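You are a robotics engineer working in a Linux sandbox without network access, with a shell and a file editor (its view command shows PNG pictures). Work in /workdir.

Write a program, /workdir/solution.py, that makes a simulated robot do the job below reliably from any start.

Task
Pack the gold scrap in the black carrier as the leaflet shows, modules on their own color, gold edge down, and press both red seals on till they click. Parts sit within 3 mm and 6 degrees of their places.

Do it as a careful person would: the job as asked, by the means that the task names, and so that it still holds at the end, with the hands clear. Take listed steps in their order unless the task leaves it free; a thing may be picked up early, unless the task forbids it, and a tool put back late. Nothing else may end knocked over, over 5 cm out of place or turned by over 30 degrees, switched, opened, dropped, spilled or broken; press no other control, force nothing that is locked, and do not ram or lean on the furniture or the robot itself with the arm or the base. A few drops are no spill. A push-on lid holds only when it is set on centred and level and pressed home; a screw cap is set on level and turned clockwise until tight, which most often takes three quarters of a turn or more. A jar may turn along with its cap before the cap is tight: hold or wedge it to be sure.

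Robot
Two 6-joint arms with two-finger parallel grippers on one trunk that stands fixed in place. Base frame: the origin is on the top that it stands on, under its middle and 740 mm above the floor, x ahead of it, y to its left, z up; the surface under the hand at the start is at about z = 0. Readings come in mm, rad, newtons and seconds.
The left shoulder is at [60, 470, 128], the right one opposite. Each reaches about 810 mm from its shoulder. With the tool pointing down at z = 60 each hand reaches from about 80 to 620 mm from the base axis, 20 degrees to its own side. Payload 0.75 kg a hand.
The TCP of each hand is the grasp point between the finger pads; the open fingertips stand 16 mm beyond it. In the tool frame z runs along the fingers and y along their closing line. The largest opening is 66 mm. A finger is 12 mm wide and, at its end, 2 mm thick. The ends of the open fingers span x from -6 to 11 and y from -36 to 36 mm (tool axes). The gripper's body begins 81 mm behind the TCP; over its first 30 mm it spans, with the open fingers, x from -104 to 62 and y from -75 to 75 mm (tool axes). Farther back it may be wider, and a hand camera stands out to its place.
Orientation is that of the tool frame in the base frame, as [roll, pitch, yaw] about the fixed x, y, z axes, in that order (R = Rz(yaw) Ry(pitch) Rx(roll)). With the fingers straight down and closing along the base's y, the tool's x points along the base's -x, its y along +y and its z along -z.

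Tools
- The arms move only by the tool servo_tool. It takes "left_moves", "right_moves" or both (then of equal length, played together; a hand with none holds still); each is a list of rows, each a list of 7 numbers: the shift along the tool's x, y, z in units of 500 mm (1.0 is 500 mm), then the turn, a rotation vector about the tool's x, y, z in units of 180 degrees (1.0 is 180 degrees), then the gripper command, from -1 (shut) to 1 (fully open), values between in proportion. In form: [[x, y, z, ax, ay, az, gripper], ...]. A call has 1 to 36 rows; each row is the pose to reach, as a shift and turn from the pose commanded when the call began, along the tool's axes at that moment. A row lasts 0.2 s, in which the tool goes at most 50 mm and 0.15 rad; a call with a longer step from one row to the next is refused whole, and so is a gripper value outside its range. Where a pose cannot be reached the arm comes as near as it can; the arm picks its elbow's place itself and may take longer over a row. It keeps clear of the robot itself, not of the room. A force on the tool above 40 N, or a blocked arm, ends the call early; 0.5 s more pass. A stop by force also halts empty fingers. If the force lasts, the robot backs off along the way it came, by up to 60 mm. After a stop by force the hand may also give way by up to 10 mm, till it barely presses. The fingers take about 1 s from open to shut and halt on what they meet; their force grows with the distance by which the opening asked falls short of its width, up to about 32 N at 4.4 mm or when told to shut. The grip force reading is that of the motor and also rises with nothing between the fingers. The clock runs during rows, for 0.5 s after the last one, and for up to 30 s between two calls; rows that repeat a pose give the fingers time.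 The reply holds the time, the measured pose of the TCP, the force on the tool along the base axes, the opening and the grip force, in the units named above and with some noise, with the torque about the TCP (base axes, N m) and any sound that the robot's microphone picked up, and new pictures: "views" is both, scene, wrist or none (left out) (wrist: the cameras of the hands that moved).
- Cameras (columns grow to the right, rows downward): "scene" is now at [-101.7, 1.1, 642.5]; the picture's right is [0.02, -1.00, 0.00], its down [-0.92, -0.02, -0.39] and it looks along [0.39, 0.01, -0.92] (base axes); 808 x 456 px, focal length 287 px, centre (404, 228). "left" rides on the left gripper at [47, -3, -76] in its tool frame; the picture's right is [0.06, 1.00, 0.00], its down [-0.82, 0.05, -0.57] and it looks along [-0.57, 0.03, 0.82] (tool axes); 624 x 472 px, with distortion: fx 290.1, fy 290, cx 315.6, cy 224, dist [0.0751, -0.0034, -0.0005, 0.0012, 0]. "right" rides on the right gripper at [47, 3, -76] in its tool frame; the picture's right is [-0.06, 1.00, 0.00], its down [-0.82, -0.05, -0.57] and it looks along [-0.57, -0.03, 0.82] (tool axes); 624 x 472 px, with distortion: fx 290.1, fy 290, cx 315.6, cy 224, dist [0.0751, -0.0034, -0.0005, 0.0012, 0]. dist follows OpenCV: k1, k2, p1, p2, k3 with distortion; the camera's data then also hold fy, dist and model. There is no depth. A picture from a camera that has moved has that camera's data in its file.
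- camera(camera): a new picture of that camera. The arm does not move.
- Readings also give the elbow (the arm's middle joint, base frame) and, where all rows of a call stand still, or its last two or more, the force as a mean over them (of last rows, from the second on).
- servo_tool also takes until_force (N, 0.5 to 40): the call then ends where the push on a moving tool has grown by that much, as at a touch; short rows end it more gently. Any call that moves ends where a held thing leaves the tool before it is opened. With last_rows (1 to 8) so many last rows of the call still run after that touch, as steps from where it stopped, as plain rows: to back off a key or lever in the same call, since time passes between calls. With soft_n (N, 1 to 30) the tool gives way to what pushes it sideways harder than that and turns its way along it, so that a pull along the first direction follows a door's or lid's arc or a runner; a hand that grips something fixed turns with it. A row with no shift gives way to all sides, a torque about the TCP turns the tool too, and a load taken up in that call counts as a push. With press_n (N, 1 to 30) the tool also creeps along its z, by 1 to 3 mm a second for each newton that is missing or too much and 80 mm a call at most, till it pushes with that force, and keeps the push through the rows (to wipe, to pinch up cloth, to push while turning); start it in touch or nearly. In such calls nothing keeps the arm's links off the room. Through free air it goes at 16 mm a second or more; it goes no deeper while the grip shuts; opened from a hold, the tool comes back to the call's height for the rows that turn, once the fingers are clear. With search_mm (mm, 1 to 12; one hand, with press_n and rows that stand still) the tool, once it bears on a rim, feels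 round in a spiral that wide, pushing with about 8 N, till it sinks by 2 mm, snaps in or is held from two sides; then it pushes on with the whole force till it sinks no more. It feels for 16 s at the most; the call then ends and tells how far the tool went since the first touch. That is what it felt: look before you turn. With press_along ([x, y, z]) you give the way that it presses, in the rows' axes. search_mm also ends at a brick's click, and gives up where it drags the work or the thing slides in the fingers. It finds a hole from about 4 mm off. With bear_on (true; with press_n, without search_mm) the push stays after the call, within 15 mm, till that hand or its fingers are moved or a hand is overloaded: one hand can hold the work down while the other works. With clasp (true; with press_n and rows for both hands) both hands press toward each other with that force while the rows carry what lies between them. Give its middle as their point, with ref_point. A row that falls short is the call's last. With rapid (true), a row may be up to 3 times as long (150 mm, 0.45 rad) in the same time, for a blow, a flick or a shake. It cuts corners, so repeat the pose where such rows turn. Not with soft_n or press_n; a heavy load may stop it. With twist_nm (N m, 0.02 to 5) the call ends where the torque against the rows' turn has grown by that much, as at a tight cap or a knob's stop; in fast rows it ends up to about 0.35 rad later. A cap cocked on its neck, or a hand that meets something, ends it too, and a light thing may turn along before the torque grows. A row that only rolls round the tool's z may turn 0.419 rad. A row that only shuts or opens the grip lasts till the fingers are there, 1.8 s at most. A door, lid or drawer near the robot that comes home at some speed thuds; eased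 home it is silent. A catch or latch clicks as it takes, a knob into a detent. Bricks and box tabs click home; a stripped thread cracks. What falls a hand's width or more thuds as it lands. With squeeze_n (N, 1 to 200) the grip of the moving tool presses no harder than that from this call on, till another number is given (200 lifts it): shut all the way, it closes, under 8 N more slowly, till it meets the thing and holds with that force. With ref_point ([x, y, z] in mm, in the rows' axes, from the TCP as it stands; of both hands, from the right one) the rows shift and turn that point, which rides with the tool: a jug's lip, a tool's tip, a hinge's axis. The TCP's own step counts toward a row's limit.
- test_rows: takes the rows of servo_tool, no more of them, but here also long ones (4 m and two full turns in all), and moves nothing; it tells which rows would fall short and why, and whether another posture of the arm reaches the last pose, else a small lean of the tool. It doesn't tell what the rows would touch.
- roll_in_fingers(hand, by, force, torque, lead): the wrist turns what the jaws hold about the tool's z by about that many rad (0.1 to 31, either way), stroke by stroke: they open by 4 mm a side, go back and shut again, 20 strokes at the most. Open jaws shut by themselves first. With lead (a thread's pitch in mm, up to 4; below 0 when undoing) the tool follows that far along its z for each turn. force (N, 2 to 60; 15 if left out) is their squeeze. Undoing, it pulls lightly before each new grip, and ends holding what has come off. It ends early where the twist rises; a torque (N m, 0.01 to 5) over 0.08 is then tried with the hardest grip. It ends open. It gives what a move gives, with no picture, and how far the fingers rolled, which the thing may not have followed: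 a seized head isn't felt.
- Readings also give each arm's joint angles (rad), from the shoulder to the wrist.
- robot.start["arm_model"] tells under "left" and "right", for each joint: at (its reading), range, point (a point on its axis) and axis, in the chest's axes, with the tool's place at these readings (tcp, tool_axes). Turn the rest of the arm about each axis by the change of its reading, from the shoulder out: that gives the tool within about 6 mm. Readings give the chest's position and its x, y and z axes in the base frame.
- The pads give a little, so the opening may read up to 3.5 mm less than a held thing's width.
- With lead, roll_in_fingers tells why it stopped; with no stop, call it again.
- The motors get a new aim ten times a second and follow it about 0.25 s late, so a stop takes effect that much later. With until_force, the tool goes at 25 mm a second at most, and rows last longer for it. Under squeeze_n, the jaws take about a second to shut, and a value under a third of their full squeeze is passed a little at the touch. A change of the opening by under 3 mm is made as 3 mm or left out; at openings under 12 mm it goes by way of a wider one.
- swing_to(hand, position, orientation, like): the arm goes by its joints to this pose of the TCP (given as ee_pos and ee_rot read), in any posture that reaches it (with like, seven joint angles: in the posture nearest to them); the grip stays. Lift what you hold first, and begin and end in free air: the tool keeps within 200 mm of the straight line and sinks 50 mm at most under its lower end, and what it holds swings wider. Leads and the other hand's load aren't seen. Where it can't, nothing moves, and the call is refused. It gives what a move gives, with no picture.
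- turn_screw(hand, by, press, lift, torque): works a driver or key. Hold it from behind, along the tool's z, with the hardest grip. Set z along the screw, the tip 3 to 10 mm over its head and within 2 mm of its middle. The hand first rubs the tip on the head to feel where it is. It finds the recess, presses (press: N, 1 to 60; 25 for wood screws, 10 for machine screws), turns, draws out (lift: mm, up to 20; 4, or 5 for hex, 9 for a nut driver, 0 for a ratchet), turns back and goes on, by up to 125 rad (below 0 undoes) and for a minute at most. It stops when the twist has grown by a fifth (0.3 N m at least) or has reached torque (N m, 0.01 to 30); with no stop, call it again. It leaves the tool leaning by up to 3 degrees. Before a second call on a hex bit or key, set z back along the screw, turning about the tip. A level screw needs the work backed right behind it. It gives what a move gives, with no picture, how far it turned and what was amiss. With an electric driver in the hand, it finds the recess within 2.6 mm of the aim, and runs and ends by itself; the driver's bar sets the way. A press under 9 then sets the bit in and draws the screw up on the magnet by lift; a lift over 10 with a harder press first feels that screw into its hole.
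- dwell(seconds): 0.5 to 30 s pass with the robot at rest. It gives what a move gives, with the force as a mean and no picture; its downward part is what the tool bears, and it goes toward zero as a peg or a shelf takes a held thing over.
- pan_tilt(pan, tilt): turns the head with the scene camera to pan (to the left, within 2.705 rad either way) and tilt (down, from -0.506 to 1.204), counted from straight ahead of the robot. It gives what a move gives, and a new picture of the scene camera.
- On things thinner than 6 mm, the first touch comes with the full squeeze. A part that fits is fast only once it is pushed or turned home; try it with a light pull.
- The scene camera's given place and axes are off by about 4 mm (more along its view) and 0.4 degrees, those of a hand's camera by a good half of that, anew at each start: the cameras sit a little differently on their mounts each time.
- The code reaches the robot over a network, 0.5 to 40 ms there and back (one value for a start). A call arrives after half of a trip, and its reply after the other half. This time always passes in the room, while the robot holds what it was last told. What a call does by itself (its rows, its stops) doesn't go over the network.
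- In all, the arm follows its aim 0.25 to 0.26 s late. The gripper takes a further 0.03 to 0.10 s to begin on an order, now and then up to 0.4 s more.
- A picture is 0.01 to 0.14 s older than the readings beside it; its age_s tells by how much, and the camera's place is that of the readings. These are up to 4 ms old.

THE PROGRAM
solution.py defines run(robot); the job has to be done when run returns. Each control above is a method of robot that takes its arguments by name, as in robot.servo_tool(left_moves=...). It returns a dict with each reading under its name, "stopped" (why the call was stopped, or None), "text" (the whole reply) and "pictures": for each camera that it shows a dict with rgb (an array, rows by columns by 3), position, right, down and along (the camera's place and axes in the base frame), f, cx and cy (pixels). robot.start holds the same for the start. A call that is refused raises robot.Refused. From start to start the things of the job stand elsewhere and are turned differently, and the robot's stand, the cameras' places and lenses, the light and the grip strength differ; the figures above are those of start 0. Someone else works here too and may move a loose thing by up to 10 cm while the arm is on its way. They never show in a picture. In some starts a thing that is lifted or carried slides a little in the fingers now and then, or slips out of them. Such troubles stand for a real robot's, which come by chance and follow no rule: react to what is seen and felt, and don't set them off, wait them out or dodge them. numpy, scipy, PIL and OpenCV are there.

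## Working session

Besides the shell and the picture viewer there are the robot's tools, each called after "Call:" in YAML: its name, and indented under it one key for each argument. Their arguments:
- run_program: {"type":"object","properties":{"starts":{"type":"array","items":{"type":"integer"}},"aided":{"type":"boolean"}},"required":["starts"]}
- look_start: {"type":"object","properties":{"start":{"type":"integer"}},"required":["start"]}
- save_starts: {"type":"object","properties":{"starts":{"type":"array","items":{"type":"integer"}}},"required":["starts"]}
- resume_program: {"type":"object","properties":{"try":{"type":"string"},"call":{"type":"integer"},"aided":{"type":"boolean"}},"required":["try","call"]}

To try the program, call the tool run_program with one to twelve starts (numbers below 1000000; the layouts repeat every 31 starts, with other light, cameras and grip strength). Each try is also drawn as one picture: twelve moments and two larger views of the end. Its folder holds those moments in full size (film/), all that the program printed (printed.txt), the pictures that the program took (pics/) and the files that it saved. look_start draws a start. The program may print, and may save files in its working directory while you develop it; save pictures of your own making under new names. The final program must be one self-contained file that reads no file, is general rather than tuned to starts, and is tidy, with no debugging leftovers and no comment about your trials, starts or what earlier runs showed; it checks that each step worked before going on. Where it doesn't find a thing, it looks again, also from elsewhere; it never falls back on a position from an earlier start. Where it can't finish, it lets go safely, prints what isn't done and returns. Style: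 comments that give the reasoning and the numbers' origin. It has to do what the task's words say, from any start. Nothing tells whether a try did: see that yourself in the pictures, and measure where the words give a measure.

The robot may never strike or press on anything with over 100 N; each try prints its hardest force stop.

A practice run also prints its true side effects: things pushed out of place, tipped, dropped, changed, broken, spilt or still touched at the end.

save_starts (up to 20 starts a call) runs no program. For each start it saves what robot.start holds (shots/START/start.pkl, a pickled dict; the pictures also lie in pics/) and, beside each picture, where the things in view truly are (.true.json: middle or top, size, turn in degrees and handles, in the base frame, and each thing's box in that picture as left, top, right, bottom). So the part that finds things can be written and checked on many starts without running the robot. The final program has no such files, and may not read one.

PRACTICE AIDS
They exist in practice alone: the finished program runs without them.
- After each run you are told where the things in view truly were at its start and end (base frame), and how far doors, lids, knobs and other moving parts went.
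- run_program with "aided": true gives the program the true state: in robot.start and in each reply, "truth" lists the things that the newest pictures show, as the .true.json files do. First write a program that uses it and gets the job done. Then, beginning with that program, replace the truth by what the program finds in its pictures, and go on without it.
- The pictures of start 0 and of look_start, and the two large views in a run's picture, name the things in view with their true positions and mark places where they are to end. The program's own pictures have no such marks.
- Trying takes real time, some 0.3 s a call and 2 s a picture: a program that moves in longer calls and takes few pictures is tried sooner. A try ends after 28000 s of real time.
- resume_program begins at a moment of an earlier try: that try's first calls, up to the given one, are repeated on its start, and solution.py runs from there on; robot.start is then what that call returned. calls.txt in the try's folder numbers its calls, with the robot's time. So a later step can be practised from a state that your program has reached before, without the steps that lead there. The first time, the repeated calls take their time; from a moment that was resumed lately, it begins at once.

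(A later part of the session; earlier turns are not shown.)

```bash
cd /workdir; cat src/s3_vision.py
```

```text
# ----------------------------------------------------------------------------
# Estimation
# ----------------------------------------------------------------------------
# Standard deviations of a pose: x, y, z, then turns about x, y, z.
RESTING = np.array([6, 6, 0.2, 0.001, 0.001, 0.08])     # on a level support, place roughly known
LEVEL = np.array([8, 8, 8, 0.005, 0.005, 0.08])         # the same at an unknown height
ASKEW = np.array([2, 2, 2, 0.1, 0.1, 0.1])              # found by a search in several pictures
PUSHED = np.array([6, 6, 0, 0, 0, 0.08])                # added when a thing may have been moved
FIXED = np.full(6, 1e-4)
CHANCE = 0.3        # so much of a wrong outline meets edges by chance; what is hidden counts as much


class Filter:
    """One Gaussian over all unknowns, which come in blocks of six."""

    def __init__(self, like=None):
        self.x, self.P = (like.x.copy(), like.P.copy()) if like else (np.zeros(0), np.zeros((0, 0)))

    def add(self, sigma):
        block = np.arange(6) + len(self.x)
        self.x, self.P = np.pad(self.x, (0, 6)), np.pad(self.P, (0, 6))
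        self.loosen(block, sigma)
        return block

    def loosen(self, block, sigma):
        """Add doubt: six deviations, or rows that each give one direction."""
        rows = np.diag(sigma) if np.ndim(sigma) == 1 else sigma
        self.P[np.ix_(block, block)] += rows.T @ rows

    def forget(self, block, sigma, keep=0.0):
        self.x[block] *= keep
        self.P[block] *= keep
        self.P[:, block] *= keep
        self.loosen(block, np.multiply(sigma, np.sqrt(1 - keep ** 2)))

    def accept(self, fit):
        prior = self.P[np.ix_(fit.active, fit.active)]
        gain = np.linalg.solve(prior, self.P[fit.active]).T
        self.x = self.x + gain @ (fit.x - self.x)[fit.active]
        self.P = self.P - gain @ (prior - fit.covariance) @ gain.T
        self.P = (self.P + self.P.T) / 2


class Thing:
    """Something with a shape, on the table or riding on a parent (an arm or the carrier)."""

    def __init__(self, kalman, kind, T, sigma=RESTING, parent=None):
        self.kalman, self.kind, self.shape = kalman, kind, SHAPES[kind]
        self.block = kalman.add(sigma)
        self.base, self.parent = T, parent
        self.packed = self.lost = False
        self.shunned = []       # (arm, tool pose) of the attempts to take or seat it that have failed

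    def put(self, T, sigma, parent=None):
        self.base, self.parent = T, parent
        self.kalman.forget(self.block, sigma)

    def local(self, x=None):
        return nudged(self.base, (self.kalman.x if x is None else x)[self.block])

    def world(self, x=None):
        return self.local(x) if self.parent is None else self.parent.world(x) @ self.local(x)

    def centre(self, x=None):
        return apply(self.world(x), self.shape.boxes[0, :3])

    def unknowns(self):
        return self.block if self.parent is None else np.r_[self.block, self.parent.unknowns()]


def twins(thing, others):
    """Those of the others that could be taken for the thing by their colour."""
    return [t for t in others if t.shape.colour == thing.shape.colour]


def bodies(things):
    return [(t.world(), t.shape.boxes[0]) for t in things]


def hidden(points, eye, boxes, grow):
    """Which points have one of the boxes between them and the eye."""
    ray = eye - points
    ray[abs(ray) < 1e-9] = 1e-9
    half = boxes[:, 3:] + grow
    a = (boxes[:, :3] - half - points[:, None]) / ray[:, None]
    b = (boxes[:, :3] + half - points[:, None]) / ray[:, None]
    enter, leave = np.minimum(a, b).max(2), np.maximum(a, b).min(2)
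    return ((enter < leave) & (leave * norm(ray)[:, None] > 3) & (enter < 1)).any(1)


def camera_pose(picture):
    axes = np.array([picture["right"], picture["down"], picture["along"]]).T
    return pose(Rotation.from_matrix(axes).as_matrix(), picture["position"])


class View:
    """A picture, the camera's pose as a function of the unknowns, and the hands that may be in the way."""

    def __init__(self, picture, placed, unknowns, hands=()):
        self.hands = list(hands)
        self.rgb = picture["rgb"].astype(np.float32)
        self.focal = np.array([picture["f"], picture.get("fy", picture["f"])])
        self.centre = np.array([picture["cx"], picture["cy"]])
        self.dist = picture.get("dist", np.zeros(5))
        self.world, self.unknowns = placed, unknowns
        self.free = np.ones(self.rgb.shape[:2], np.uint8)

    def project(self, points):
        xy = points[..., :2] / np.maximum(points[..., 2:], 1)
        x, y = xy[..., 0], xy[..., 1]
        k1, k2, p1, p2 = self.dist[:4]
        r = np.minimum(x * x + y * y, 6)
        skew = np.stack([2 * p1 * x * y + p2 * (r + 2 * x * x), p1 * (r + 2 * y * y) + 2 * p2 * x * y], -1)
        return (xy * (1 + k1 * r + k2 * r * r)[..., None] + skew) * self.focal + self.centre

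    def sample(self, image, uv, border=cv2.BORDER_REPLICATE):
        count = uv.size // 2        # laid out in rows of 512, since remap limits a table's sides
        table = np.resize(np.clip(uv, -1e4, 1e4).astype(np.float32), (count // 512 + 1, 512, 2))
        values = cv2.remap(image, table, None, cv2.INTER_LINEAR, borderMode=border)
        return values.reshape(-1, *image.shape[2:])[:count].reshape(uv.shape[:-1] + image.shape[2:])

    @functools.lru_cache(12)
    def logs(self, blur):
        return np.log(cv2.GaussianBlur(self.rgb, (0, 0), blur) + 8)

    def mask_fingers(self, mount, width):
        for side in (-1, 1):
            outline = np.vstack([np.linspace(a, b, 12) for a, b in zip(FINGER, FINGER[1:])])
            outline = np.vstack([[27, 60, -44], [27, 14, -44], outline])
            uv = self.project(apply(inv(mount), (outline + (0, width / 2, 0)) * (1, side, 1)))
            far = self.centre[0] + side * 700
            polygon = np.vstack([[far, uv[0, 1]], uv, [uv[-1, 0], 700], [far, 700]])
            cv2.fillPoly(self.free, [np.round(polygon).astype(np.int32)], 0)
        self.free = cv2.erode(self.free, np.ones((7, 7), np.uint8))

    def without(self, placed_boxes):
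        """A copy in which these boxes are masked like the fingers."""
        view = copy.copy(self)
        view.free = self.free.copy()
        for T, box in placed_boxes:
            corners = apply(inv(self.world()) @ T, box[:3] + (box[3:] + 1) * CUBE)
            if corners[:, 2].min() > 20:
                cv2.fillConvexPoly(view.free, cv2.convexHull(np.round(self.project(corners)).astype(np.int32)), 0)
        return view

    def outline(self, shape, X, others=(), masked=True):
        """The edge samples that should show at pose X in the camera's frame; pixels; outward normals."""
        rows = shape.samples
        eye = inv(X)[:3, 3]
        back = eye - rows[:, :3]
        rows = rows[((rows[:, 6:9] * back).sum(1) > 0) != ((rows[:, 9:12] * back).sum(1) > 0)]
        points = apply(X, rows[:, :3])
        uv = self.project(points)
        size = np.array(self.free.shape[::-1])
        keep = (points[:, 2] > 20) & (uv > 3).all(1) & (uv < size - 4).all(1)
        if masked:
            pixel = np.clip(np.round(uv).astype(int), 0, size - 1)
            keep &= self.free[pixel[:, 1], pixel[:, 0]] > 0
        if keep.any() and len(shape.boxes):
            keep[keep] = ~hidden(rows[keep, :3], eye, shape.boxes, -0.4)
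        for Y, boxes in others:
            if keep.any():
                keep[keep] = ~hidden(apply(inv(Y), points[keep]), inv(Y)[:3, 3], boxes, 0.6)
        rows, uv = rows[keep], uv[keep]
        along = unit(self.project(apply(X, rows[:, :3] + 0.05 * rows[:, 3:6])) - uv)
        normal = np.c_[along[:, 1], -along[:, 0]]
        out = self.project(apply(X, rows[:, :3] + 0.05 * rows[:, 12:15])) - uv
        return rows, uv, normal * np.sign((out * normal).sum(1))[:, None]

    def edges(self, uv, normal, tint, reach):
        """How far along each normal the tint falls most, in pixels, and by how much it falls."""
        steps = np.arange(-reach - 4, reach + 4.1, 0.5)
        line = uv[:, None] + steps[:, None] * normal[:, None]
        along = np.c_[-normal[:, 1], normal[:, 0]][:, None]
        profile = sum(self.sample(self.rgb, line + d * along) for d in (-1.3, 0, 1.3)) / 3
        smooth = gaussian_filter1d(profile, 1.5, axis=1)
        level = (np.log(smooth + 8) * tint[:, None]).sum(2)
        fall = np.minimum(level[:, 5:-11] - level[:, 11:-5], 1.0) * (1 - 0.3 * (steps[8:-8] / reach) ** 2)
        i, k = np.arange(len(uv)), fall.argmax(1) + 8
        # The logarithm would pull a blurred edge to its darker side, so the fine place comes
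        # from the plain colour difference between the two sides.
        contrast = smooth[i, k - 4] - smooth[i, k + 4]
        slope = -(gaussian_filter1d(profile, 1.6, axis=1, order=1) * contrast[:, None]).sum(2)
        near = k[:, None] + np.arange(-3, 4)
        k = near[i, slope[i[:, None], near].argmax(1)]
        a, b, c = slope[i, k - 1], slope[i, k], slope[i, k + 1]
        fine = np.clip(0.5 * (a - c) / np.minimum(a - 2 * b + c, -1e-6), -1, 1)
        return steps[k] + 0.5 * fine, fall.max(1) * ((b >= a) & (b >= c))

    def table_colour(self):
        logs, valid, _ = self.from_above(TABLE_MIDDLE, 400, 8)
        logs = logs[valid] if valid.sum() > 50 else np.log(self.rgb[::8, ::8] + 8).reshape(-1, 3)
        colours = np.c_[logs[:, 0] - logs[:, 1], logs[:, 2] - logs[:, 1], logs.mean(1)]
        colours = colours[colours[:, 2] >= np.median(colours[:, 2])]    # the table is bright,
        colours = colours[colours[:, 1] <= np.median(colours[:, 1])]    # and yellower than paper or the lid
        return np.median(colours, 0)

    def likeness(self, logs, colour, spread):
        """From 0 to 1: how much these log colours are like the given one."""
        colours = np.stack([logs[..., 0] - logs[..., 1], logs[..., 2] - logs[..., 1], logs.mean(2)], -1)
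        return np.exp(-0.5 * (((colours - self.table_colour() - colour) / spread) ** 2).sum(2))

    def from_above(self, middle, radius, cell):
        """The picture laid out on the level plane through middle: log colours, validity, points."""
        span = np.arange(-int(radius / cell), int(radius / cell) + 1) * cell
        grid = middle + np.stack([*np.meshgrid(span, span), np.zeros((len(span),) * 2)], -1)
        points = apply(inv(self.world()), grid)
        uv = self.project(points)
        blur = 0.5 * cell * self.focal[0] / norm(middle - self.world()[:3, 3])
        colours = self.sample(cv2.GaussianBlur(self.rgb, (0, 0), max(blur, 0.5)), uv)
        valid = (self.sample(self.free, uv, cv2.BORDER_CONSTANT) > 0) & (points[..., 2] > 20)
        return np.log(colours + 8), valid, grid


class Fit:
    """The unknowns that best explain a thing's edges in a picture, given what was known before."""

    def __init__(self, kalman, view, thing, around, guess=None):
        self.view, self.thing, self.x = view, thing, kalman.x.copy()
        self.active = np.unique(np.r_[view.unknowns, thing.unknowns()])
        self.prior_x, self.covariance = kalman.x[self.active], kalman.P[np.ix_(self.active, self.active)]
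        self.prior = np.linalg.inv(self.covariance)
        self.hits = self.share = self.evidence = self.expected = self.surprise = 0
        shape = thing.shape
        if thing.kind == "lid" and any(norm((t.centre() - thing.centre())[:2]) < 100
                                       for t in around if t.kind == "carrier"):
            shape = SHAPES["lid over carrier"]
        if guess is not None:
            self.solve(*view.outline(shape, inv(view.world()) @ guess), 1000)
        # From a guess or from a wide search, edges are sought ever closer (in pixels).
        for reach in (None, 4, 3, 2, 2) if guess is None else (10, 7, 5, 4, 3, 2, 2):
            others = [(inv(view.world(self.x)) @ t.world(self.x), t.shape.boxes)
                      for t in around + view.hands if t is not thing]
            rows, uv, normal = view.outline(shape, self.relative(self.x), others, thing.kind != "fingers")
            self.expected = len(rows)
            if len(rows) < 6:
                return
            if reach is None:
                every = len(rows) // 130 + 1
                self.search(rows[::every], uv[::every], normal[::every], self.unclaimed(around))
                continue
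            offset, fall = view.edges(uv, normal, rows[:, 15:18], reach)
            clear = fall > 0.06             # about three times the grain of a dim picture
            miss = self.solve(rows[clear], (uv + offset[:, None] * normal)[clear], normal[clear], reach)
        hit = abs(miss) < 0.9
        self.hits = int(hit.sum())
        self.share = self.hits / (self.expected + 3)    # a mere scrap of outline counts less
        line = rows[:, 18].astype(int)                  # in the evidence, short and long lines weigh alike
        self.evidence = (np.minimum(fall, 0.3) / 0.3 / np.bincount(line)[line])[clear][hit].sum()
        self.evidence -= CHANCE * len(set(line))
        moved = self.x[self.active] - self.prior_x
        self.surprise = np.sqrt(moved @ self.prior @ moved)

    def unclaimed(self, around):
        """Where the picture's edges may be this thing's: not on the fingers, nor on the next module's rim."""
        free = self.view.free | (self.thing.kind == "fingers")
        for other in around:
            if other is not self.thing and other.kind in MODULES and self.thing.kind in MODULES:
                rim = np.linspace((-MODULE_HALF, 0, MODULE_HEIGHT), (MODULE_HALF, 0, MODULE_HEIGHT), 12)
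                rim = apply(inv(self.view.world(self.x)) @ other.world(self.x), rim)
                cv2.polylines(free, [np.round(self.view.project(rim[rim[:, 2] > 20])).astype(np.int32)], False, 0, 7)
        return free

    def search(self, rows, uv, normal, free):
        """Try poses all over the filter's doubt, breed from those that lie on edges, and keep the best."""
        chain, X = self.chain(), self.relative(self.x)
        doubt = chain @ self.covariance @ chain.T
        root = np.linalg.cholesky(doubt + 1e-14 * np.eye(6))
        pixels = self.misses(rows, uv, normal)[1] @ root        # how far one deviation moves each sample
        if norm(pixels).max() < 1:
            return
        line = rows[:, 18].astype(int)
        weight = np.bincount(line)[line] ** -0.5
        points, random = rows[:, :3] @ X[:3, :3].T, np.random.default_rng(0)
        tries = np.vstack([np.zeros(6), 1.4 * random.normal(size=(1500, 6))])
        for blur in (2.4, 1.6, 1.0, 0.7):
            d = tries @ root.T
            turned = np.einsum("nij,kj->nki", Rotation.from_rotvec(d[:, 3:]).as_matrix(), points)
            at = self.view.project(turned + (X[:3, 3] + d[:, :3])[:, None])
            logs, step = self.view.logs(blur), 1.5 * blur * normal
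            fall = ((self.view.sample(logs, at - step) - self.view.sample(logs, at + step)) * rows[:, 15:18]).sum(2)
            merit = (np.clip(fall / 0.3, 0, 1) - CHANCE) * self.view.sample(free, at, cv2.BORDER_CONSTANT)
            # Three deviations from the expected pose must be paid for with a tenth of the outline.
            score = merit @ weight / weight.sum() - (tries ** 2).sum(1) / 90
            best = tries[np.argsort(-score)[:20]]
            spread = np.linalg.cholesky(np.linalg.inv(4 * np.eye(6) + pixels.T @ pixels / len(rows) / (blur / 2) ** 2))
            tries = np.vstack([best, np.repeat(best, 25, 0) + random.normal(size=(500, 6)) @ spread.T])
        self.x[self.active] += self.covariance @ chain.T @ np.linalg.solve(doubt, root @ best[0])

    def relative(self, x):
        return inv(self.view.world(x)) @ self.thing.world(x)

    def chain(self):
        """How the thing's pose before the camera changes with each unknown."""
        X = self.relative(self.x)
        return np.array([gap(self.relative(self.x + d), X) for d in np.eye(len(self.x))[self.active] * 1e-5]).T * 1e5

    def misses(self, rows, uv, normal):
        """How far the model's edges lie beyond the found ones, and how that changes with the pose."""
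        X = self.relative(self.x)
        points = apply(X, rows[:, :3])
        miss = ((self.view.project(points) - uv) * normal).sum(1)
        by_point = np.stack([((self.view.project(points + d) - uv) * normal).sum(1) - miss
                             for d in np.eye(3) * 1e-3], 1) * 1e3
        return miss, np.c_[by_point, np.cross(points - X[:3, 3], by_point)]

    def solve(self, rows, uv, normal, reach):
        chain = self.chain()
        line = rows[:, 18].astype(int)
        # Grain is 0.3 px a sample; light and blur shift a whole line by some 0.25 px.
        variance = 0.3 ** 2 + 0.25 ** 2 * np.bincount(line, minlength=1)[line]
        for tighter in (1, 2, 3, 4):
            miss, jacobian = self.misses(rows, uv, normal)
            jacobian = jacobian @ chain
            weight = 1 / (1 + (miss * tighter / (1.5 * reach)) ** 2) ** 2 / variance
            self.covariance = np.linalg.inv(self.prior + jacobian.T @ (jacobian * weight[:, None]))
            self.x[self.active] -= self.covariance @ (self.prior @ (self.x[self.active] - self.prior_x)
                                                      + jacobian.T @ (weight * miss))
        return miss


def seeds(view, shape, height, around):
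    """Where, on the level plane at this height, the shape's colour is densest; the best first."""
    cell = 2.0
    logs, valid, grid = view.from_above(TABLE_MIDDLE + height * UP, TABLE_Y, cell)
    valid &= (grid[..., 0] > TABLE_X[0]) & (grid[..., 0] < TABLE_X[1]) & (abs(grid[..., 1]) < TABLE_Y)
    size = max(3, int(shape.blob / cell))
    density = cv2.GaussianBlur(view.likeness(logs, shape.colour, shape.spread) * valid, (0, 0), size / 3.5)
    peaks = (density == maximum_filter(density, size // 2 + 1)) & (density > 0.08)
    points = grid[peaks][np.argsort(-density[peaks])]
    eye = view.world()[:3, 3]
    for thing in around:
        back = inv(thing.world())
        points = points[~hidden(apply(back, points), apply(back, eye), thing.shape.boxes, -1.0)]
    return points


def match(view, shape, seed, turns, radius):
    """Slide the shape's outline, in each of these orientations, round a seed: best (score, pose)."""
    camera = view.world()
    eye = camera[:3, 3]
    cell = max(norm(seed - eye) / view.focal[0], shape.extent / 120, radius / 60)
    reach = int(radius / cell)
    logs, valid, _ = view.from_above(seed, radius + 1.7 * shape.extent + 8 * cell, cell)
    middle, levels, best = len(valid) // 2, {}, (0.0, shift(*seed) @ turns[0] @ shift(*-shape.anchor))

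    def window(image, at):
        return image[at[1] - reach:at[1] + reach + 1, at[0] - reach:at[0] + reach + 1]

    def lay(points):
        return (eye + (points - eye) * ((seed[2] - eye[2]) / (points[:, 2] - eye[2]))[:, None] - seed)[:, :2] / cell

    for rotation in turns:
        T = shift(*seed) @ rotation @ shift(*-shape.anchor)
        rows, _, _ = view.outline(shape, inv(camera) @ T, masked=False)
        rows = rows[::len(rows) // 120 + 1]
        at = lay(apply(T, rows[:, :3]))
        along = unit(lay(apply(T, rows[:, :3] + 0.05 * rows[:, 3:6])) - at)
        normal = np.c_[along[:, 1], -along[:, 0]]
        normal *= np.sign(((lay(apply(T, rows[:, :3] + 0.05 * rows[:, 12:15])) - at) * normal).sum(1))[:, None]
        ends = np.round(np.stack([at - 1.1 * normal, at + 1.8 * normal], 1)).astype(int) + middle
        score = np.zeros((2 * reach + 1,) * 2, np.float32)
        for (inner, outer), tint in zip(np.clip(ends, reach, 2 * middle - reach), rows[:, 15:18]):
            key = tint.tobytes()
            if key not in levels:
                levels[key] = np.where(valid, logs @ tint.astype(np.float32), np.nan) / shape.contrast
            fall = window(levels[key], inner) - window(levels[key], outer)
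            score += np.fmin(np.fmax(fall, 0), 1)           # what the fingers hide counts nothing
        row, column = np.unravel_index(score.argmax(), score.shape)
        if score.max() / (len(rows) + 3) > best[0]:
            best = (score.max() / (len(rows) + 3), shift((column - reach) * cell, (row - reach) * cell) @ T)
    return best


def align(view, shape, T, radius, span):
    """The best match within radius of pose T and span degrees about the upright: coarse, then fine."""
    step = min(15.0, 500 / shape.extent)                    # turns the outline's ends by about 9 mm
    for _ in range(2):
        angles = np.arange(-(span // step), span // step + 1) * step * DEG
        turns = [turn(2, a) @ pose(T[:3, :3]) for a in angles]
        score, T = match(view, shape, apply(T, shape.anchor), turns, radius)
        radius, span, step = 8 + 0.2 * radius, min(span, step), step / 3
    return score, T
```

```bash
cd /workdir/dev; sed -n 755,830p ../runs/034_start129/log.txt | grep -v "carrier0" | cut -c1-220; echo ...; sed -n 1130,1195p ../runs/034_start129/log.txt | grep -v "carrier0" | cut -c1-220
```

```text
1351.9 #576 PACK small chip0 [ 99.  -38.   13.4] yaw 0.0 tilt 0.0
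1351.9 #576 find small chip0 [ 160.   -120.     16.11]
1351.9 #576 hunt small chip0 [ 160.   -120.     16.11] True
1357.4 #579   look 171 right
1363.1 #581   look 172 right
1369.5 #584   look 173 right
1369.5 #584    NOTYET small chip0 v3 -0.4/0.36 -0.5/0.31 0.0/0.41 0.1/0.43 [ 156.1 -122.3   18.7] yaw 30.0 tilt 120.0 
1384.5 #587   look 174 right
1384.5 #587    NOTYET small chip0 v4 -0.2/0.39 0.1/0.43 0.2/0.43 -0.3/0.36 [ 156.1 -122.3   18.7] yaw 30.0 tilt 120.0 
1400.4 #590   look 175 right
1400.4 #590    NOTYET small chip0 v5 -0.4/0.35 0.2/0.40 -0.1/0.38 -0.4/0.34 [ 156.1 -122.3   18.7] yaw 30.0 tilt 120.0 
1400.4 #590 park right
1419.5 #594   look 176 scene
1419.5 #594 hunt small chip0 [ 166. -106.   18.] True
1424.1 #596   look 177 right
1431.6 #599   look 178 right
1437.9 #602   look 179 right
1437.9 #602    NOTYET small chip0 v3 -0.4/0.31 -0.3/0.35 0.2/0.39 -0.6/0.28 [ 156.1 -122.3   18.7] yaw 30.0 tilt 120.0 
1437.9 #602 park right
1459.9 #608   look 180 left
1459.9 #608    NOTYET small chip0 v4 0.2/0.43 -0.3/0.32 -0.2/0.33 0.5/0.44 [ 156.1 -122.3   18.7] yaw 30.0 tilt 120.0 
1459.9 #608 park left
1481.9 #614   look 181 right
1481.9 #614    NOTYET small chip0 v5 0.2/0.40 0.3/0.42 0.2/0.42 0.3/0.43 [ 156.1 -122.3   18.7] yaw 30.0 tilt 120.0 
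1481.9 #614 hunt small chip0 [ 264. -102.   18.] False
1499.0 #617   look 182 right
1504.6 #619   look 183 right
1511.5 #622   look 184 right
1511.5 #622    FOUND small chip0 v3 1.4/0.49 1.5/0.50 1.4/0.49 0.1/0.35 1.6/0.51 [ 169.3 -108.5    7.1] yaw -56.6 tilt 180.0 
1511.5 #622   plan direct 102 None
1511.5 #622   plan relay 102 None
1511.5 #622   plan resting 102 43.4
1511.5 #622 take right small chip0 G([0. 0. 3.] z [ 0.   -0.77  0.64] x [-0.    0.64  0.77]) [ 0. -0.  1.]
1531.0 #625   look 185 right
1531.0 #625    FAIL small chip0 11/11e1.2s1.0 11/11e1.2s0.3 [ 169.6 -108.6    7.1] yaw -56.6 tilt 180.0  
1531.0 #625 TROUBLE the small chip is not where it was
1531.0 #625 regroup
1531.0 #625 PACK small chip0 [ 99.  -38.   13.4] yaw 0.0 tilt 0.0
1531.0 #625 find small chip0 [ 169.56 -108.59    1.92]
1531.0 #625 hunt small chip0 [ 169.56 -108.59    1.92] True
1535.4 #627   look 186 right
1542.1 #630   look 187 right
1549.8 #633   look 188 right
1549.8 #633    NOTYET small chip0 v3 0.9/0.49 0.8/0.46 0.8/0.47 0.8/0.48 [ 169.6 -108.6    7.1] yaw -56.6 tilt 180.0 
1561.6 #635   look 189 right
1561.6 #635    NOTYET small chip0 v4 0.9/0.49 0.7/0.45 1.0/0.48 0.5/0.42 [ 169.6 -108.6    7.1] yaw -56.6 tilt 180.0 
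1577.5 #638   look 190 right
1577.5 #638    NOTYET small chip0 v5 0.7/0.46 0.6/0.44 0.6/0.45 0.6/0.44 [ 169.6 -108.6    7.1] yaw -56.6 tilt 180.0 
1577.5 #638 park right
1598.5 #642   look 191 scene
1598.5 #642 hunt small chip0 [ 168. -106.   18.] True
1603.0 #644   look 192 right
1610.8 #647   look 193 right
1617.3 #650   look 194 right
1617.3 #650    NOTYET small chip0 v3 0.5/0.42 -0.2/0.32 0.4/0.41 0.2/0.40 [ 169.6 -108.6    7.1] yaw -56.6 tilt 180.0 
...
2612.0 #952 PACK small chip0 [ 99.  -38.   13.4] yaw 0.0 tilt 0.0
2612.0 #952 find small chip0 [ 170.52 -107.88    1.9 ]
2612.0 #952 hunt small chip0 [ 170.52 -107.88    1.9 ] True
2618.7 #955   look 288 left
2618.7 #955 park left
2632.2 #961   look 289 right
2638.5 #964   look 290 right
2638.5 #964    NOTYET small chip0 v3 1.0/0.45 1.1/0.49 1.1/0.48 0.1/0.39 [ 170.5 -107.9    7.1] yaw 123.3 tilt 180.0 
2653.8 #967   look 291 right
2653.8 #967    NOTYET small chip0 v4 1.1/0.49 0.3/0.40 0.1/0.38 1.0/0.48 [ 170.5 -107.9    7.1] yaw 123.3 tilt 180.0 
2667.7 #969   look 292 right
2667.7 #969    FOUND small chip0 v5 1.3/0.52 0.3/0.41 1.1/0.50 -0.0/0.36 1.5/0.53 [ 168.9 -107.7    7.1] yaw -146.5 tilt 180.0 
2667.7 #969   plan direct 102 None
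2667.7 #969   plan relay 102 None
2667.7 #969   plan resting 102 46.8
2667.7 #969 take right small chip0 G([ 0. -0.  3.] z [-0.64  0.    0.77] x [-0.77 -0.   -0.64]) [-0.  0.  1.]
2698.1 #973   look 293 right
2698.1 #973    FAIL small chip0 25/64e0.2s2.4 25/64e0.1s0.6 [ 168.9 -107.7    7.1] yaw -146.5 tilt 180.0  
2698.1 #973 TROUBLE the small chip is not where it was
2698.1 #973 regroup
2698.1 #973 PACK small chip0 [ 99.  -38.   13.4] yaw 0.0 tilt 0.0
2698.1 #973 find small chip0 [ 168.88 -107.7     1.94]
2698.1 #973 hunt small chip0 [ 168.88 -107.7     1.94] True
2702.4 #975   look 294 right
2709.9 #978   look 295 right
2718.7 #981   look 296 right
2718.7 #981    FOUND small chip0 v3 1.6/0.54 1.3/0.51 -0.4/0.31 0.0/0.35 1.5/0.52 [ 169.1 -107.1    7.1] yaw 33.6 tilt 180.0 
2718.7 #981   plan direct 102 None
2718.7 #981   plan relay 102 None
2718.7 #981   plan resting 102 46.6
2718.7 #981 take right small chip0 G([ 0. -0.  3.] z [-0.64  0.    0.77] x [-0.77 -0.   -0.64]) [-0.  0.  1.]
2738.6 #984   look 297 right
2738.6 #984    ok   small chip0 40/64e1.8s1.5 40/64e1.8s1.1 [ 169.1 -107.6    7.1] yaw 33.5 tilt 180.0  
2739.9 #985   grip r 46 -> 45.9 F 0.1
2742.5 #986   approach r miss [ 0.02  1.46  3.12  7.84 -7.96 -0.3 ] lead [ -0. -12.  -8.  -0.  -0.  -0.] q2 1.42
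2745.2 #987   approach r miss [ 0.05  0.73 -0.98 -1.5   4.95  0.78] lead [-2. -3. -7.  1.  2. -3.] q2 1.41
2747.0 #989   grip r 0 -> 34.0 F 21.0
2748.8 #991   look 298 right
2748.8 #991    ok   small chip0 28/44e1.5s0.7 29/45e1.6s0.4 [ 169.8 -108.5   62.1] yaw 33.8 tilt 179.6 nudge [ 0.21  0.11  0.77 -0.06  0.17  0.02] ERR [ 0.8  1.4 -1.9] true yaw 123.0 tilt 180
2748.8 #991 set_down right [  94.8 -160.    17.5] yaw 0.0 tilt 90.0
2755.4 #994   look 299 right
2755.4 #994    ok   small chip0 30/44e2.1s2.2 29/43e2.2s0.4 [  95.4 -159.2   76.3] yaw 4.0 tilt 91.0 nudge [ 0.4   0.1   0.13 -0.11  0.6   0.04] ERR [ 2.4 -0.2 -0.7] true yaw 89.0 tilt 91
2758.2 #995   approach r miss [-1.7   1.02  0.71 -1.61  9.99 -1.5 ] lead [-2. -7. -3. -0. -0. -2.] q2 2.15
2760.9 #996   approach r miss [ 0.17 -0.52  0.05  4.34 -0.52  4.15] lead [ -2.  -5.   4. -10.  -0.   8.] q2 2.17
2762.0 #997 release right
2764.5 #999   grip r 46 -> 45.9 F 0.0
2767.1 #1001   grip r 66 -> 66.0 F 0.0
2767.1 #1002   look 300 right
2767.1 #1002    ok   small chip0 13/25e1.7s0.4 13/25e1.7s0.4 [  94.5 -160.2   17.5] yaw -112.4 tilt 90.0  ERR [ 1.5 -0.2 -0.5] true yaw 90.0 tilt 90
2767.1 #1002   plan direct 28 3.6
2767.1 #1002 take right small chip0 G([0. 0. 4.] z [-0.5   0.   -0.87] x [-0.87  0.    0.5 ]) [ 0. -0.  1.]
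2778.7 #1006   look 301 right
2778.7 #1006    FAIL small chip0 3/20e-0.2s0.1 7/9e0.4s1.8 [ 105.2 -160.2   17.5] yaw 40.3 tilt 90.0  ERR [12.2 -0.2 -0.5] true yaw 90.0 tilt 90
2778.7 #1006 TROUBLE the small chip is not where it was
2778.7 #1006 regroup
2778.7 #1006 PACK small chip0 [ 99.  -38.   13.4] yaw 0.0 tilt 0.0
2778.7 #1006 find small chip0 [ 110.44 -160.24   17.47]
2778.7 #1006 hunt small chip0 [ 110.44 -160.24   17.47] True
```

```bash
cd /workdir; cat src/s3b_hunt.py; sed -n 1,140p src/s2_shapes.py
```

```text
class Hunt:
    """The search, in several pictures at once, for a thing that may have fallen and may lie anyhow."""
    CELL, SIZE = 4.0, np.array([71, 71, 24])        # a grid over 28 x 28 x 9 cm

    def __init__(self, thing, others, middle, fallen):
        self.thing, self.shape, self.others, self.views = thing, thing.shape, others, []
        self.twins = twins(thing, others)
        # The least height of its upright axis.  An untouched chip may lean on its block, but only a fall
        # turns a thing over, and a module cannot come to rest on its top edge.
        after_fall = -0.7 if thing.kind in MODULES else -1.1
        self.least_upright = 0.8 if thing.kind == "lid" else after_fall if fallen else 0.5
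        self.corner = np.r_[middle[:2] - self.CELL * (self.SIZE[:2] // 2), max(0, middle[2] - 25)]
        self.cells = self.corner + self.CELL * np.indices(self.SIZE).reshape(3, -1).T
        self.colour = np.zeros(len(self.cells))     # for each cell, the pictures' votes that the thing is there
        self.random = np.random.default_rng(0)
        self.rows = self.shape.samples[::len(self.shape.samples) // 300 + 1]
        self.aspects = unit(self.random.normal(size=(200, 3)))      # from each, the body hides some of its edges
        self.exposed = ~np.array([hidden(self.rows[:, :3], 1e3 * way, self.shape.boxes, -0.4) for way in self.aspects])

    def cell(self, points):
        index = np.clip(np.round((points - self.corner) / self.CELL).astype(int), 0, self.SIZE - 1)
        return index @ (self.SIZE[1] * self.SIZE[2], self.SIZE[2], 1)

    def add(self, view):
        """Take in a picture.  It has no vote where known things hide a cell or account for the colour."""
        eye, seen = view.world()[:3, 3], np.ones(len(self.cells), bool)
        for other in self.others:
            back = inv(other.world())
            seen &= ~in_parts(lambda cells: hidden(cells, apply(back, eye), other.shape.boxes, -0.5),
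                              apply(back, self.cells), 2000)
        stripes = [(t.world(), np.array([SLOT_X[1 + 3 * MODULES.index(self.thing.kind)], 0, FLOOR, 27, 51, 0]))
                   for t in self.others if t.kind == "carrier" and self.thing.kind in MODULES]
        unclaimed = view.without(bodies(self.twins) + stripes).free
        likeness = [view.likeness(view.logs(0.7), colour, self.shape.spread) for colour in self.shape.core_colours]
        likeness = cv2.GaussianBlur(np.max(likeness, 0), (0, 0), 2)
        uv = view.project(apply(inv(view.world()), self.cells))
        self.colour += seen * view.sample((np.minimum(2 * likeness, 1) - 0.4) * unclaimed, uv, cv2.BORDER_CONSTANT)
        self.views.append((view, seen))

    def densest(self):
        """The place, low over the table, with the most of the thing's colour; None if there is hardly any."""
        votes = gaussian_filter(np.maximum(self.colour, 0).reshape(self.SIZE), 1.5).ravel()
        votes *= self.cells[:, 2] < self.corner[2] + 30
        return self.cells[votes.argmax()] if votes.max() > 0.2 * len(self.views) else None

    def colour_merit(self, poses):
        return self.colour[self.cell(apply_each(poses, self.shape.core))].mean(1) / len(self.views)

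    def gold_merit(self, poses):
        """A module's outline is the same upside down: how much more golden its contacts are than its top."""
        total = np.zeros(len(poses))
        for view, _ in self.views if self.thing.kind in MODULES else ():
            low, high = (view.project(apply_each(inv(view.world()) @ poses, np.linspace((-55, 0, z), (55, 0, z), 6)))
                         for z in (3, MODULE_HEIGHT - 3))
            excess = (view.sample(view.logs(0.7), low) - view.sample(view.logs(0.7), high)) @ GOLD
            total += np.clip(excess / 0.4, -1, 1).mean(1)
        return total / len(self.views)

    def edge_merit(self, poses, blur):
        """How much of the outline, in each of these poses, lies on edges in the pictures."""
        rows, total = self.rows, np.zeros(len(poses))
        line = rows[:, 18].astype(int)
        weight = np.bincount(line)[line] ** -0.5
        for view, seen in self.views:
            back, logs = inv(view.world()), view.logs(blur)
            eyes = np.einsum("nji,nj->ni", poses[:, :3, :3], view.world()[:3, 3] - poses[:, :3, 3])
            first, second = (eyes @ rows[:, i:i + 3].T > (rows[:, :3] * rows[:, i:i + 3]).sum(1) for i in (6, 9))
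            n, k = ((first != second) & self.exposed[(eyes @ self.aspects.T).argmax(1)]).nonzero()
            points, along, out = (np.einsum("nij,nj->ni", poses[n, :3, :3], rows[k, i:i + 3]) for i in (0, 3, 12))
            points += poses[n, :3, 3]
            uv = view.project(apply(back, points))
            along, out = (view.project(apply(back, points + 0.05 * d)) - uv for d in (along, out))
            normal = unit(np.c_[along[:, 1], -along[:, 0]])
            step = 1.5 * blur * normal * np.sign((out * normal).sum(1))[:, None]
            fall = ((view.sample(logs, uv - step) - view.sample(logs, uv + step)) * rows[k, 15:18]).sum(1)
            shows = seen[self.cell(points)] * view.sample(view.free, uv, cv2.BORDER_CONSTANT)
            total += np.bincount(n, (np.clip(fall / 0.3, 0, 1) - CHANCE) * shows * weight[k], len(poses))
        return total / len(self.views)

    def possible(self, poses):
        """Whether these poses keep the thing above the table and out of its twins."""
        box = self.shape.boxes[0]
        lowest = apply_each(poses, box[:3] + box[3:] * CUBE)[..., 2].min(1)
        allowed = (lowest > -5) & (poses[:, 2, 2] > self.least_upright)
        for twin in self.twins:
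            core = apply_each(inv(twin.world()) @ poses, self.shape.core)
            allowed &= (abs(core - box[:3]) < box[3:] + 2).all(2).mean(1) < 0.3
        return allowed

    def mutated(self, poses, sigma, leaps=0.0):
        """Shifted and turned by about sigma mm; a share of them leap to where they look much alike."""
        count, random = len(poses), self.random
        box = self.shape.boxes[int(self.thing.kind == "lid")]       # the lid turns about its handle
        lever = np.sqrt((box[3:] ** 2).sum() - box[3:] ** 2)
        d = sigma * random.normal(size=(count, 6)) * (random.random((count, 6)) < 0.6) / np.r_[1, 1, 1, lever]
        leap = random.random(count) < leaps
        d[leap, 0] += PITCH * random.integers(-1, 2, leap.sum()) * (self.thing.kind in MODULES)
        d[leap, 3] += np.pi * random.choice([0, 0, 1, 1, 0.5, -0.5, 0.2, -0.2], leap.sum())
        return poses @ turned_about(Rotation.from_rotvec(d[:, 3:]), box[:3], box[:3] + d[:, :3])

    def evolve(self, poses, merit, sigma, children, keep, leaps=0.0):
        """Each pose gives way to its best mutation; the best of these are kept, but no two alike."""
        brood = np.concatenate([poses] + [self.mutated(poses, sigma, leaps) for _ in range(children)])
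        scores = in_parts(lambda P: np.where(self.possible(P), merit(P), -np.inf), brood, 500).reshape(children + 1, -1)
        poses = brood.reshape(children + 1, -1, 4, 4)[scores.argmax(0), np.arange(len(poses))]
        order = np.argsort(-scores.max(0))[:np.isfinite(scores.max(0)).sum()]
        marks = apply_each(poses[order], [(0, 0, 0), (0, 0, 20), (self.shape.extent * (self.shape.period > 90), 0, 0)])
        return poses[order[np.sort(np.unique(np.round(marks / 7), axis=0, return_index=True)[1])[:keep]]]

    def search(self, last):
        """The likeliest poses: from where the colour is, or from under its last pose, to where the edges fit."""
        count, random, core = 100000, self.random, self.shape.core
        odds = np.maximum(self.colour, 0.01) ** 4
        poses = turned_about(Rotation.random(count, random), core[random.integers(0, len(core), count)],
                             self.cells[random.choice(len(odds), count, p=odds / odds.sum())])
        for sigma, children, keep in ((0, 0, 5000), (6, 12, 2500), (3, 12, 1200)):
            poses = self.evolve(poses, self.colour_merit, sigma, children, keep)
        below = np.array([raised(flattened(last), height) for height in np.linspace(0, 40, 1500)])
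        poses = np.concatenate([poses, self.mutated(below, 7)])
        # Ever sharper pictures, smaller steps and fewer survivors.
        for blur, sigma, children, keep in ((3, 4, 6, 600), (3, 3, 12, 300), (2.2, 2.5, 20, 150),
                                            (1.6, 2, 30, 80), (1.6, 1.4, 40, 40), (1.1, 1, 60, 20),
                                            (1.1, 0.6, 80, 10), (0.8, 0.4, 100, 4)):
            poses = self.evolve(poses, lambda P: self.edge_merit(P, blur) + 4 * self.colour_merit(P)
                                + 3 * self.gold_merit(P), sigma, children, keep, 0.3)
        return poses

    def refined(self, kalman, T, doubt):
        """(evidence, share of its outline that is found, pose, filter) of a fit to all the pictures."""
        trial, fits = Filter(kalman), []
        trial.forget(self.thing.block, doubt)
        self.thing.base, self.thing.parent = T, None
        for view, _ in self.views:
            fits.append(Fit(trial, view, self.thing, self.others))
            trial.accept(fits[-1])
        share = sum(fit.hits for fit in fits) / (sum(fit.expected for fit in fits) + 30)
        T = self.thing.local(trial.x)
        evidence = np.mean([fit.evidence - fit.surprise / 10 for fit in fits]) + 2 * self.gold_merit(T[None])[0]
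        return evidence, share, T, trial

    def settled(self, T):
        """A pose that is level, or on the table, as far as the cameras can tell is made exactly so; its doubt."""
        if self.thing.kind == "bar" and T[2, 2] < 0:        # it is the same upside down
            T = T @ shift(z=BAR_HEIGHT) @ turn(0, np.pi)
        if self.shape.period == 1:      # a round one: any side of it may be called the lowest
            T = T @ turn(2, np.arctan2(T[2, 1], T[2, 0]))
        box, axis = self.shape.boxes[0], abs(T[2, :3]).argmax()
        upward = T[:3, axis] * np.sign(T[2, axis])
        level = turned_about(Rotation.from_rotvec([np.cross(upward, UP)]), *[apply(T, box[:3])] * 2)[0] @ T
        corners = box[:3] + box[3:] * CUBE
        if abs(apply(level, corners) - apply(T, corners))[:, 2].max() > 2:
            return T, ASKEW
        lowest = apply(level, self.shape.surface())[:, 2].min()
        if lowest < 2.5:
            return raised(level, -lowest), np.minimum(ASKEW, RESTING)
        return level, np.minimum(ASKEW, LEVEL)

    def conclude(self, kalman, last):
        """Place the thing where the pictures agree on it; whether they do."""
        evidence, share, T, _ = max((self.refined(kalman, T, ASKEW) for T in self.search(last)), key=lambda r: r[0])
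        if share + evidence / 10 < 0.63:        # a wrong pose finds up to half of its outline, on faint edges
            self.thing.put(last, ASKEW)
            return False
        trial = self.refined(kalman, *self.settled(T))[3]
        kalman.x, kalman.P = trial.x, trial.P
        return True


# ----------------------------------------------------------------------------
# What the things look like (sizes measured in close-up pictures)
# ----------------------------------------------------------------------------
# A tint weighs log(R), log(G), log(B) so that it falls across a thing's edge, from inside to
# outside.  Weights that sum to zero do not respond to shading or to shadows.
DARK = np.array([-1, -1, -1]) / 3
LIGHT = -DARK
GREEN = np.array([-0.8, 1.0, -0.2])
BLUE = np.array([-0.8, -0.2, 1.0])
PURPLE = np.array([0.8, -1.4, 0.6])
GOLD = np.array([0.7, 0.3, -1.0])
GREY = np.array([-0.5, 0.2, 0.9])
PINK = np.array([0.8, -1.0, 0.2])
RED = np.array([1.0, -1.0, 0.0])
WHITE = np.array([-0.4, 0.0, 1.2])


def rectangle(x, y, half_x, half_y):
    return np.array([x, y]) + np.array([[1, -1], [1, 1], [-1, 1], [-1, -1]]) * [half_x, half_y]


def circle(x, y, radius, sides=24):
    a = 2 * np.pi * np.arange(sides) / sides
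    return np.array([x, y]) + radius / np.cos(np.pi / sides) ** 0.5 * np.c_[np.cos(a), np.sin(a)]


def rounded(z0, z1, radius, bottom=True):
    """The (inset, height) profile of a side whose edges are rounded off."""
    a = np.linspace(0, np.pi / 2, 4)
    low = [(radius * (1 - s), z0 + radius * (1 - c)) for s, c in zip(np.sin(a), np.cos(a))]
    high = [(radius * (1 - c), z1 - radius * (1 - s)) for s, c in zip(np.sin(a), np.cos(a))]
    return (low if bottom else [(0, z0)]) + high


class Shape:
    """Solid boxes, which hide and obstruct, and sample points along the edges that show."""

    def __init__(self, colour=None, anchor=(0, 0, 0), blob=0, extent=0, period=360, spread=0.1, contrast=0.3):
        # For searches: a patch of this colour, about blob wide, lies round the anchor.  The outline
        # reaches extent from there, repeats after period degrees and stands out by contrast.
        self.colour, self.anchor, self.blob, self.extent = colour, np.array(anchor, float), blob, extent
        self.period, self.spread, self.contrast = period, np.array([spread, spread, 0.3]), contrast
        self.boxes = np.zeros((0, 6))      # middle and half size
        self.samples = np.zeros((0, 19))   # point, tangent, both faces' normals, outward, tint, line
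        self.core, self.core_colours = self.anchor[None], [colour]      # points in its most telling part
        self.lines = 0

    def box(self, x, y, half_x, half_y, z0, z1):
        self.boxes = np.vstack([self.boxes, [x, y, (z0 + z1) / 2, half_x, half_y, (z1 - z0) / 2]])

    def edge(self, a, b, normal_1, normal_2, out, tint, step, frame=EYE):
        """An edge shows where just one of its two faces is turned to the camera."""
        a, b = np.array(a, float), np.array(b, float)
        count = max(1, int(round(norm(b - a) / step)))
        points = a + ((np.arange(count) + 1) / (count + 1))[:, None] * (b - a)
        axes = np.array([unit(b - a), normal_1, normal_2, unit(np.array(out, float))]) @ frame[:3, :3].T
        rest = np.tile(np.r_[axes.ravel(), tint, self.lines], (count, 1))
        self.samples = np.vstack([self.samples, np.c_[apply(frame, points), rest]])

    def prism(self, corners, profile, tint, step=3.0, frame=EYE):
        """The outline of a convex body; with a profile of one point, of a flat patch."""
        profile = np.array(profile, float)
        rise = np.diff(profile, axis=0)
        slopes = np.vstack([[0, -1], unit(np.c_[rise[:, 1], rise[:, 0]]), [0, 1]])
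        along = unit(np.roll(corners, -1, 0) - corners)
        sides = np.c_[along[:, 1], -along[:, 0]]
        for i, side in enumerate(sides):
            a, b = corners[i], corners[(i + 1) % len(corners)]
            for (inset, z), below, above in zip(profile, slopes, slopes[1:]):
                n1, n2 = np.r_[side * below[0], below[1]], np.r_[side * above[0], above[1]]
                self.edge(np.r_[a - inset * side, z], np.r_[b - inset * side, z], n1, n2,
                          n1 + n2 + 1e-3 * np.r_[side, 0], tint, step, frame)
            if profile[-1, 1] - profile[0, 1] > 6 and (len(corners) > 4 or len(profile) == 2):
                n1, n2 = np.r_[sides[i - 1], 0], np.r_[side, 0]
                self.edge(np.r_[a, profile[0, 1]], np.r_[a, profile[-1, 1]], n1, n2, n1 + n2, tint, step, frame)
            self.lines += len(corners) == 4 or i % 6 == 5

    def patch(self, corners, z, tint, step=3.0, frame=EYE):
        self.prism(corners, [(0, z)], tint, step, frame)

    def surface(self, step=5.0):
        """Points all over the solid boxes, for clearance checks."""
        parts = []
        for box in self.boxes:
            axes = [np.linspace(-1, 1, int(np.ceil(2 * h / step)) + 1) for h in box[3:]]
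            grid = np.stack(np.meshgrid(*axes), -1).reshape(-1, 3)
            parts.append(box[:3] + grid[abs(grid).max(1) == 1] * box[3:])
        return np.vstack(parts)


# The carrier's frame: the origin under its middle, x toward the chips.
FLOOR = 8.0
SLOT_X = -100.0 + 20 * np.arange(6)     # three green stripes, then three blue ones
SLOT_TOP = 26.0
PAD_X = {"large chip": 48.0, "small chip": 99.0}
PAD_Y, PAD_TOP, GUIDE_TOP = 38.0, 13.45, 19.0
CHIP_HALF = {"large chip": 24.5, "small chip": 17.5}
BAR_X, HOLE_X, POST_TOP = -50.0, 63.0, 52.0
STUD_X, STUD_TOP, SEAL_SEAT = 152.0, 24.5, 13.2
MODULES = ("green module", "blue module")
MODULE_HALF, MODULE_HEIGHT, PITCH = 66.6, 30.0, 15.75    # its eight packages are PITCH apart
PINS, PLATE_TOP = 3.3, 7.1              # heights on a chip
BAR_HEIGHT, SEAL_HEIGHT, SEAL_RADIUS = 15.6, 17.0, 8.85
LID_TOP, HANDLE_TOP, TAB_TOP = 56.0, 74.0, 4.0
RACK_Y, RACK_FLOOR = -65.0 + 26 * np.arange(6), 8.0
PEDESTAL_TOP = 16.0                     # the chips wait on foam blocks
LEAFLET_LEAN = 30 * DEG
TABLE_X, TABLE_Y = (-80, 720), 720      # as far as either arm can work
TABLE_MIDDLE = np.array([320.0, 0, 0])


# Each shape's colour, used to seed searches, is (log R/G, log B/G, log brightness) less the table's.
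def carrier_shape():
    s = Shape((-0.10, 0.21, -0.76), (0, 0, FLOOR), 250, 190, 360, 0.06)
    s.box(0, 0, 168, 84, 0, FLOOR)
    s.prism(rectangle(0, 0, 168, 84), rounded(0, FLOOR, 2.0), DARK, 6)
    for i, x in enumerate(SLOT_X):
        s.patch(rectangle(x, 0, 6.05, 50), FLOOR, GREEN if i < 3 else BLUE, 4)
    for side in (-1, 1):
        s.box(BAR_X, side * 63.5, 62, 7.5, FLOOR, SLOT_TOP)
        s.box(BAR_X + side * HOLE_X, 0, 3, 3, FLOOR, POST_TOP)
        s.box(side * STUD_X, 0, 4, 4, FLOOR, STUD_TOP)
        for kind, tint in (("large chip", PURPLE), ("small chip", LIGHT)):
            x, half = PAD_X[kind], CHIP_HALF[kind]
            s.box(x, side * PAD_Y, half - 6, half - 6, FLOOR, PAD_TOP)
            s.patch(rectangle(x, side * PAD_Y, half - 6, half - 6), PAD_TOP, tint)
            for cx, cy in rectangle(x, side * PAD_Y, half - 1.25, half - 1.25):
                s.box(cx, cy, 4.75, 4.75, FLOOR, GUIDE_TOP)
    return s


def rack_shape():
    """The wooden rack with its modules in it."""
    s = Shape((0.05, -0.02, -0.7), (0, 0, RACK_FLOOR), 150, 105, 180, 0.1)
    s.box(0, 0, 72, 79, 0, RACK_FLOOR)
    s.prism(rectangle(0, 0, 72, 79), [(0, 0), (0, RACK_FLOOR)], DARK, 8)
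    for side in (-1, 1):
        s.box(side * 55, 0, 6, 79, RACK_FLOOR, 20)
    for y in RACK_Y:
        s.prism(rectangle(0, y, MODULE_HALF, 1.3), [(0, RACK_FLOOR), (0, RACK_FLOOR + MODULE_HEIGHT)], DARK, 8)
```

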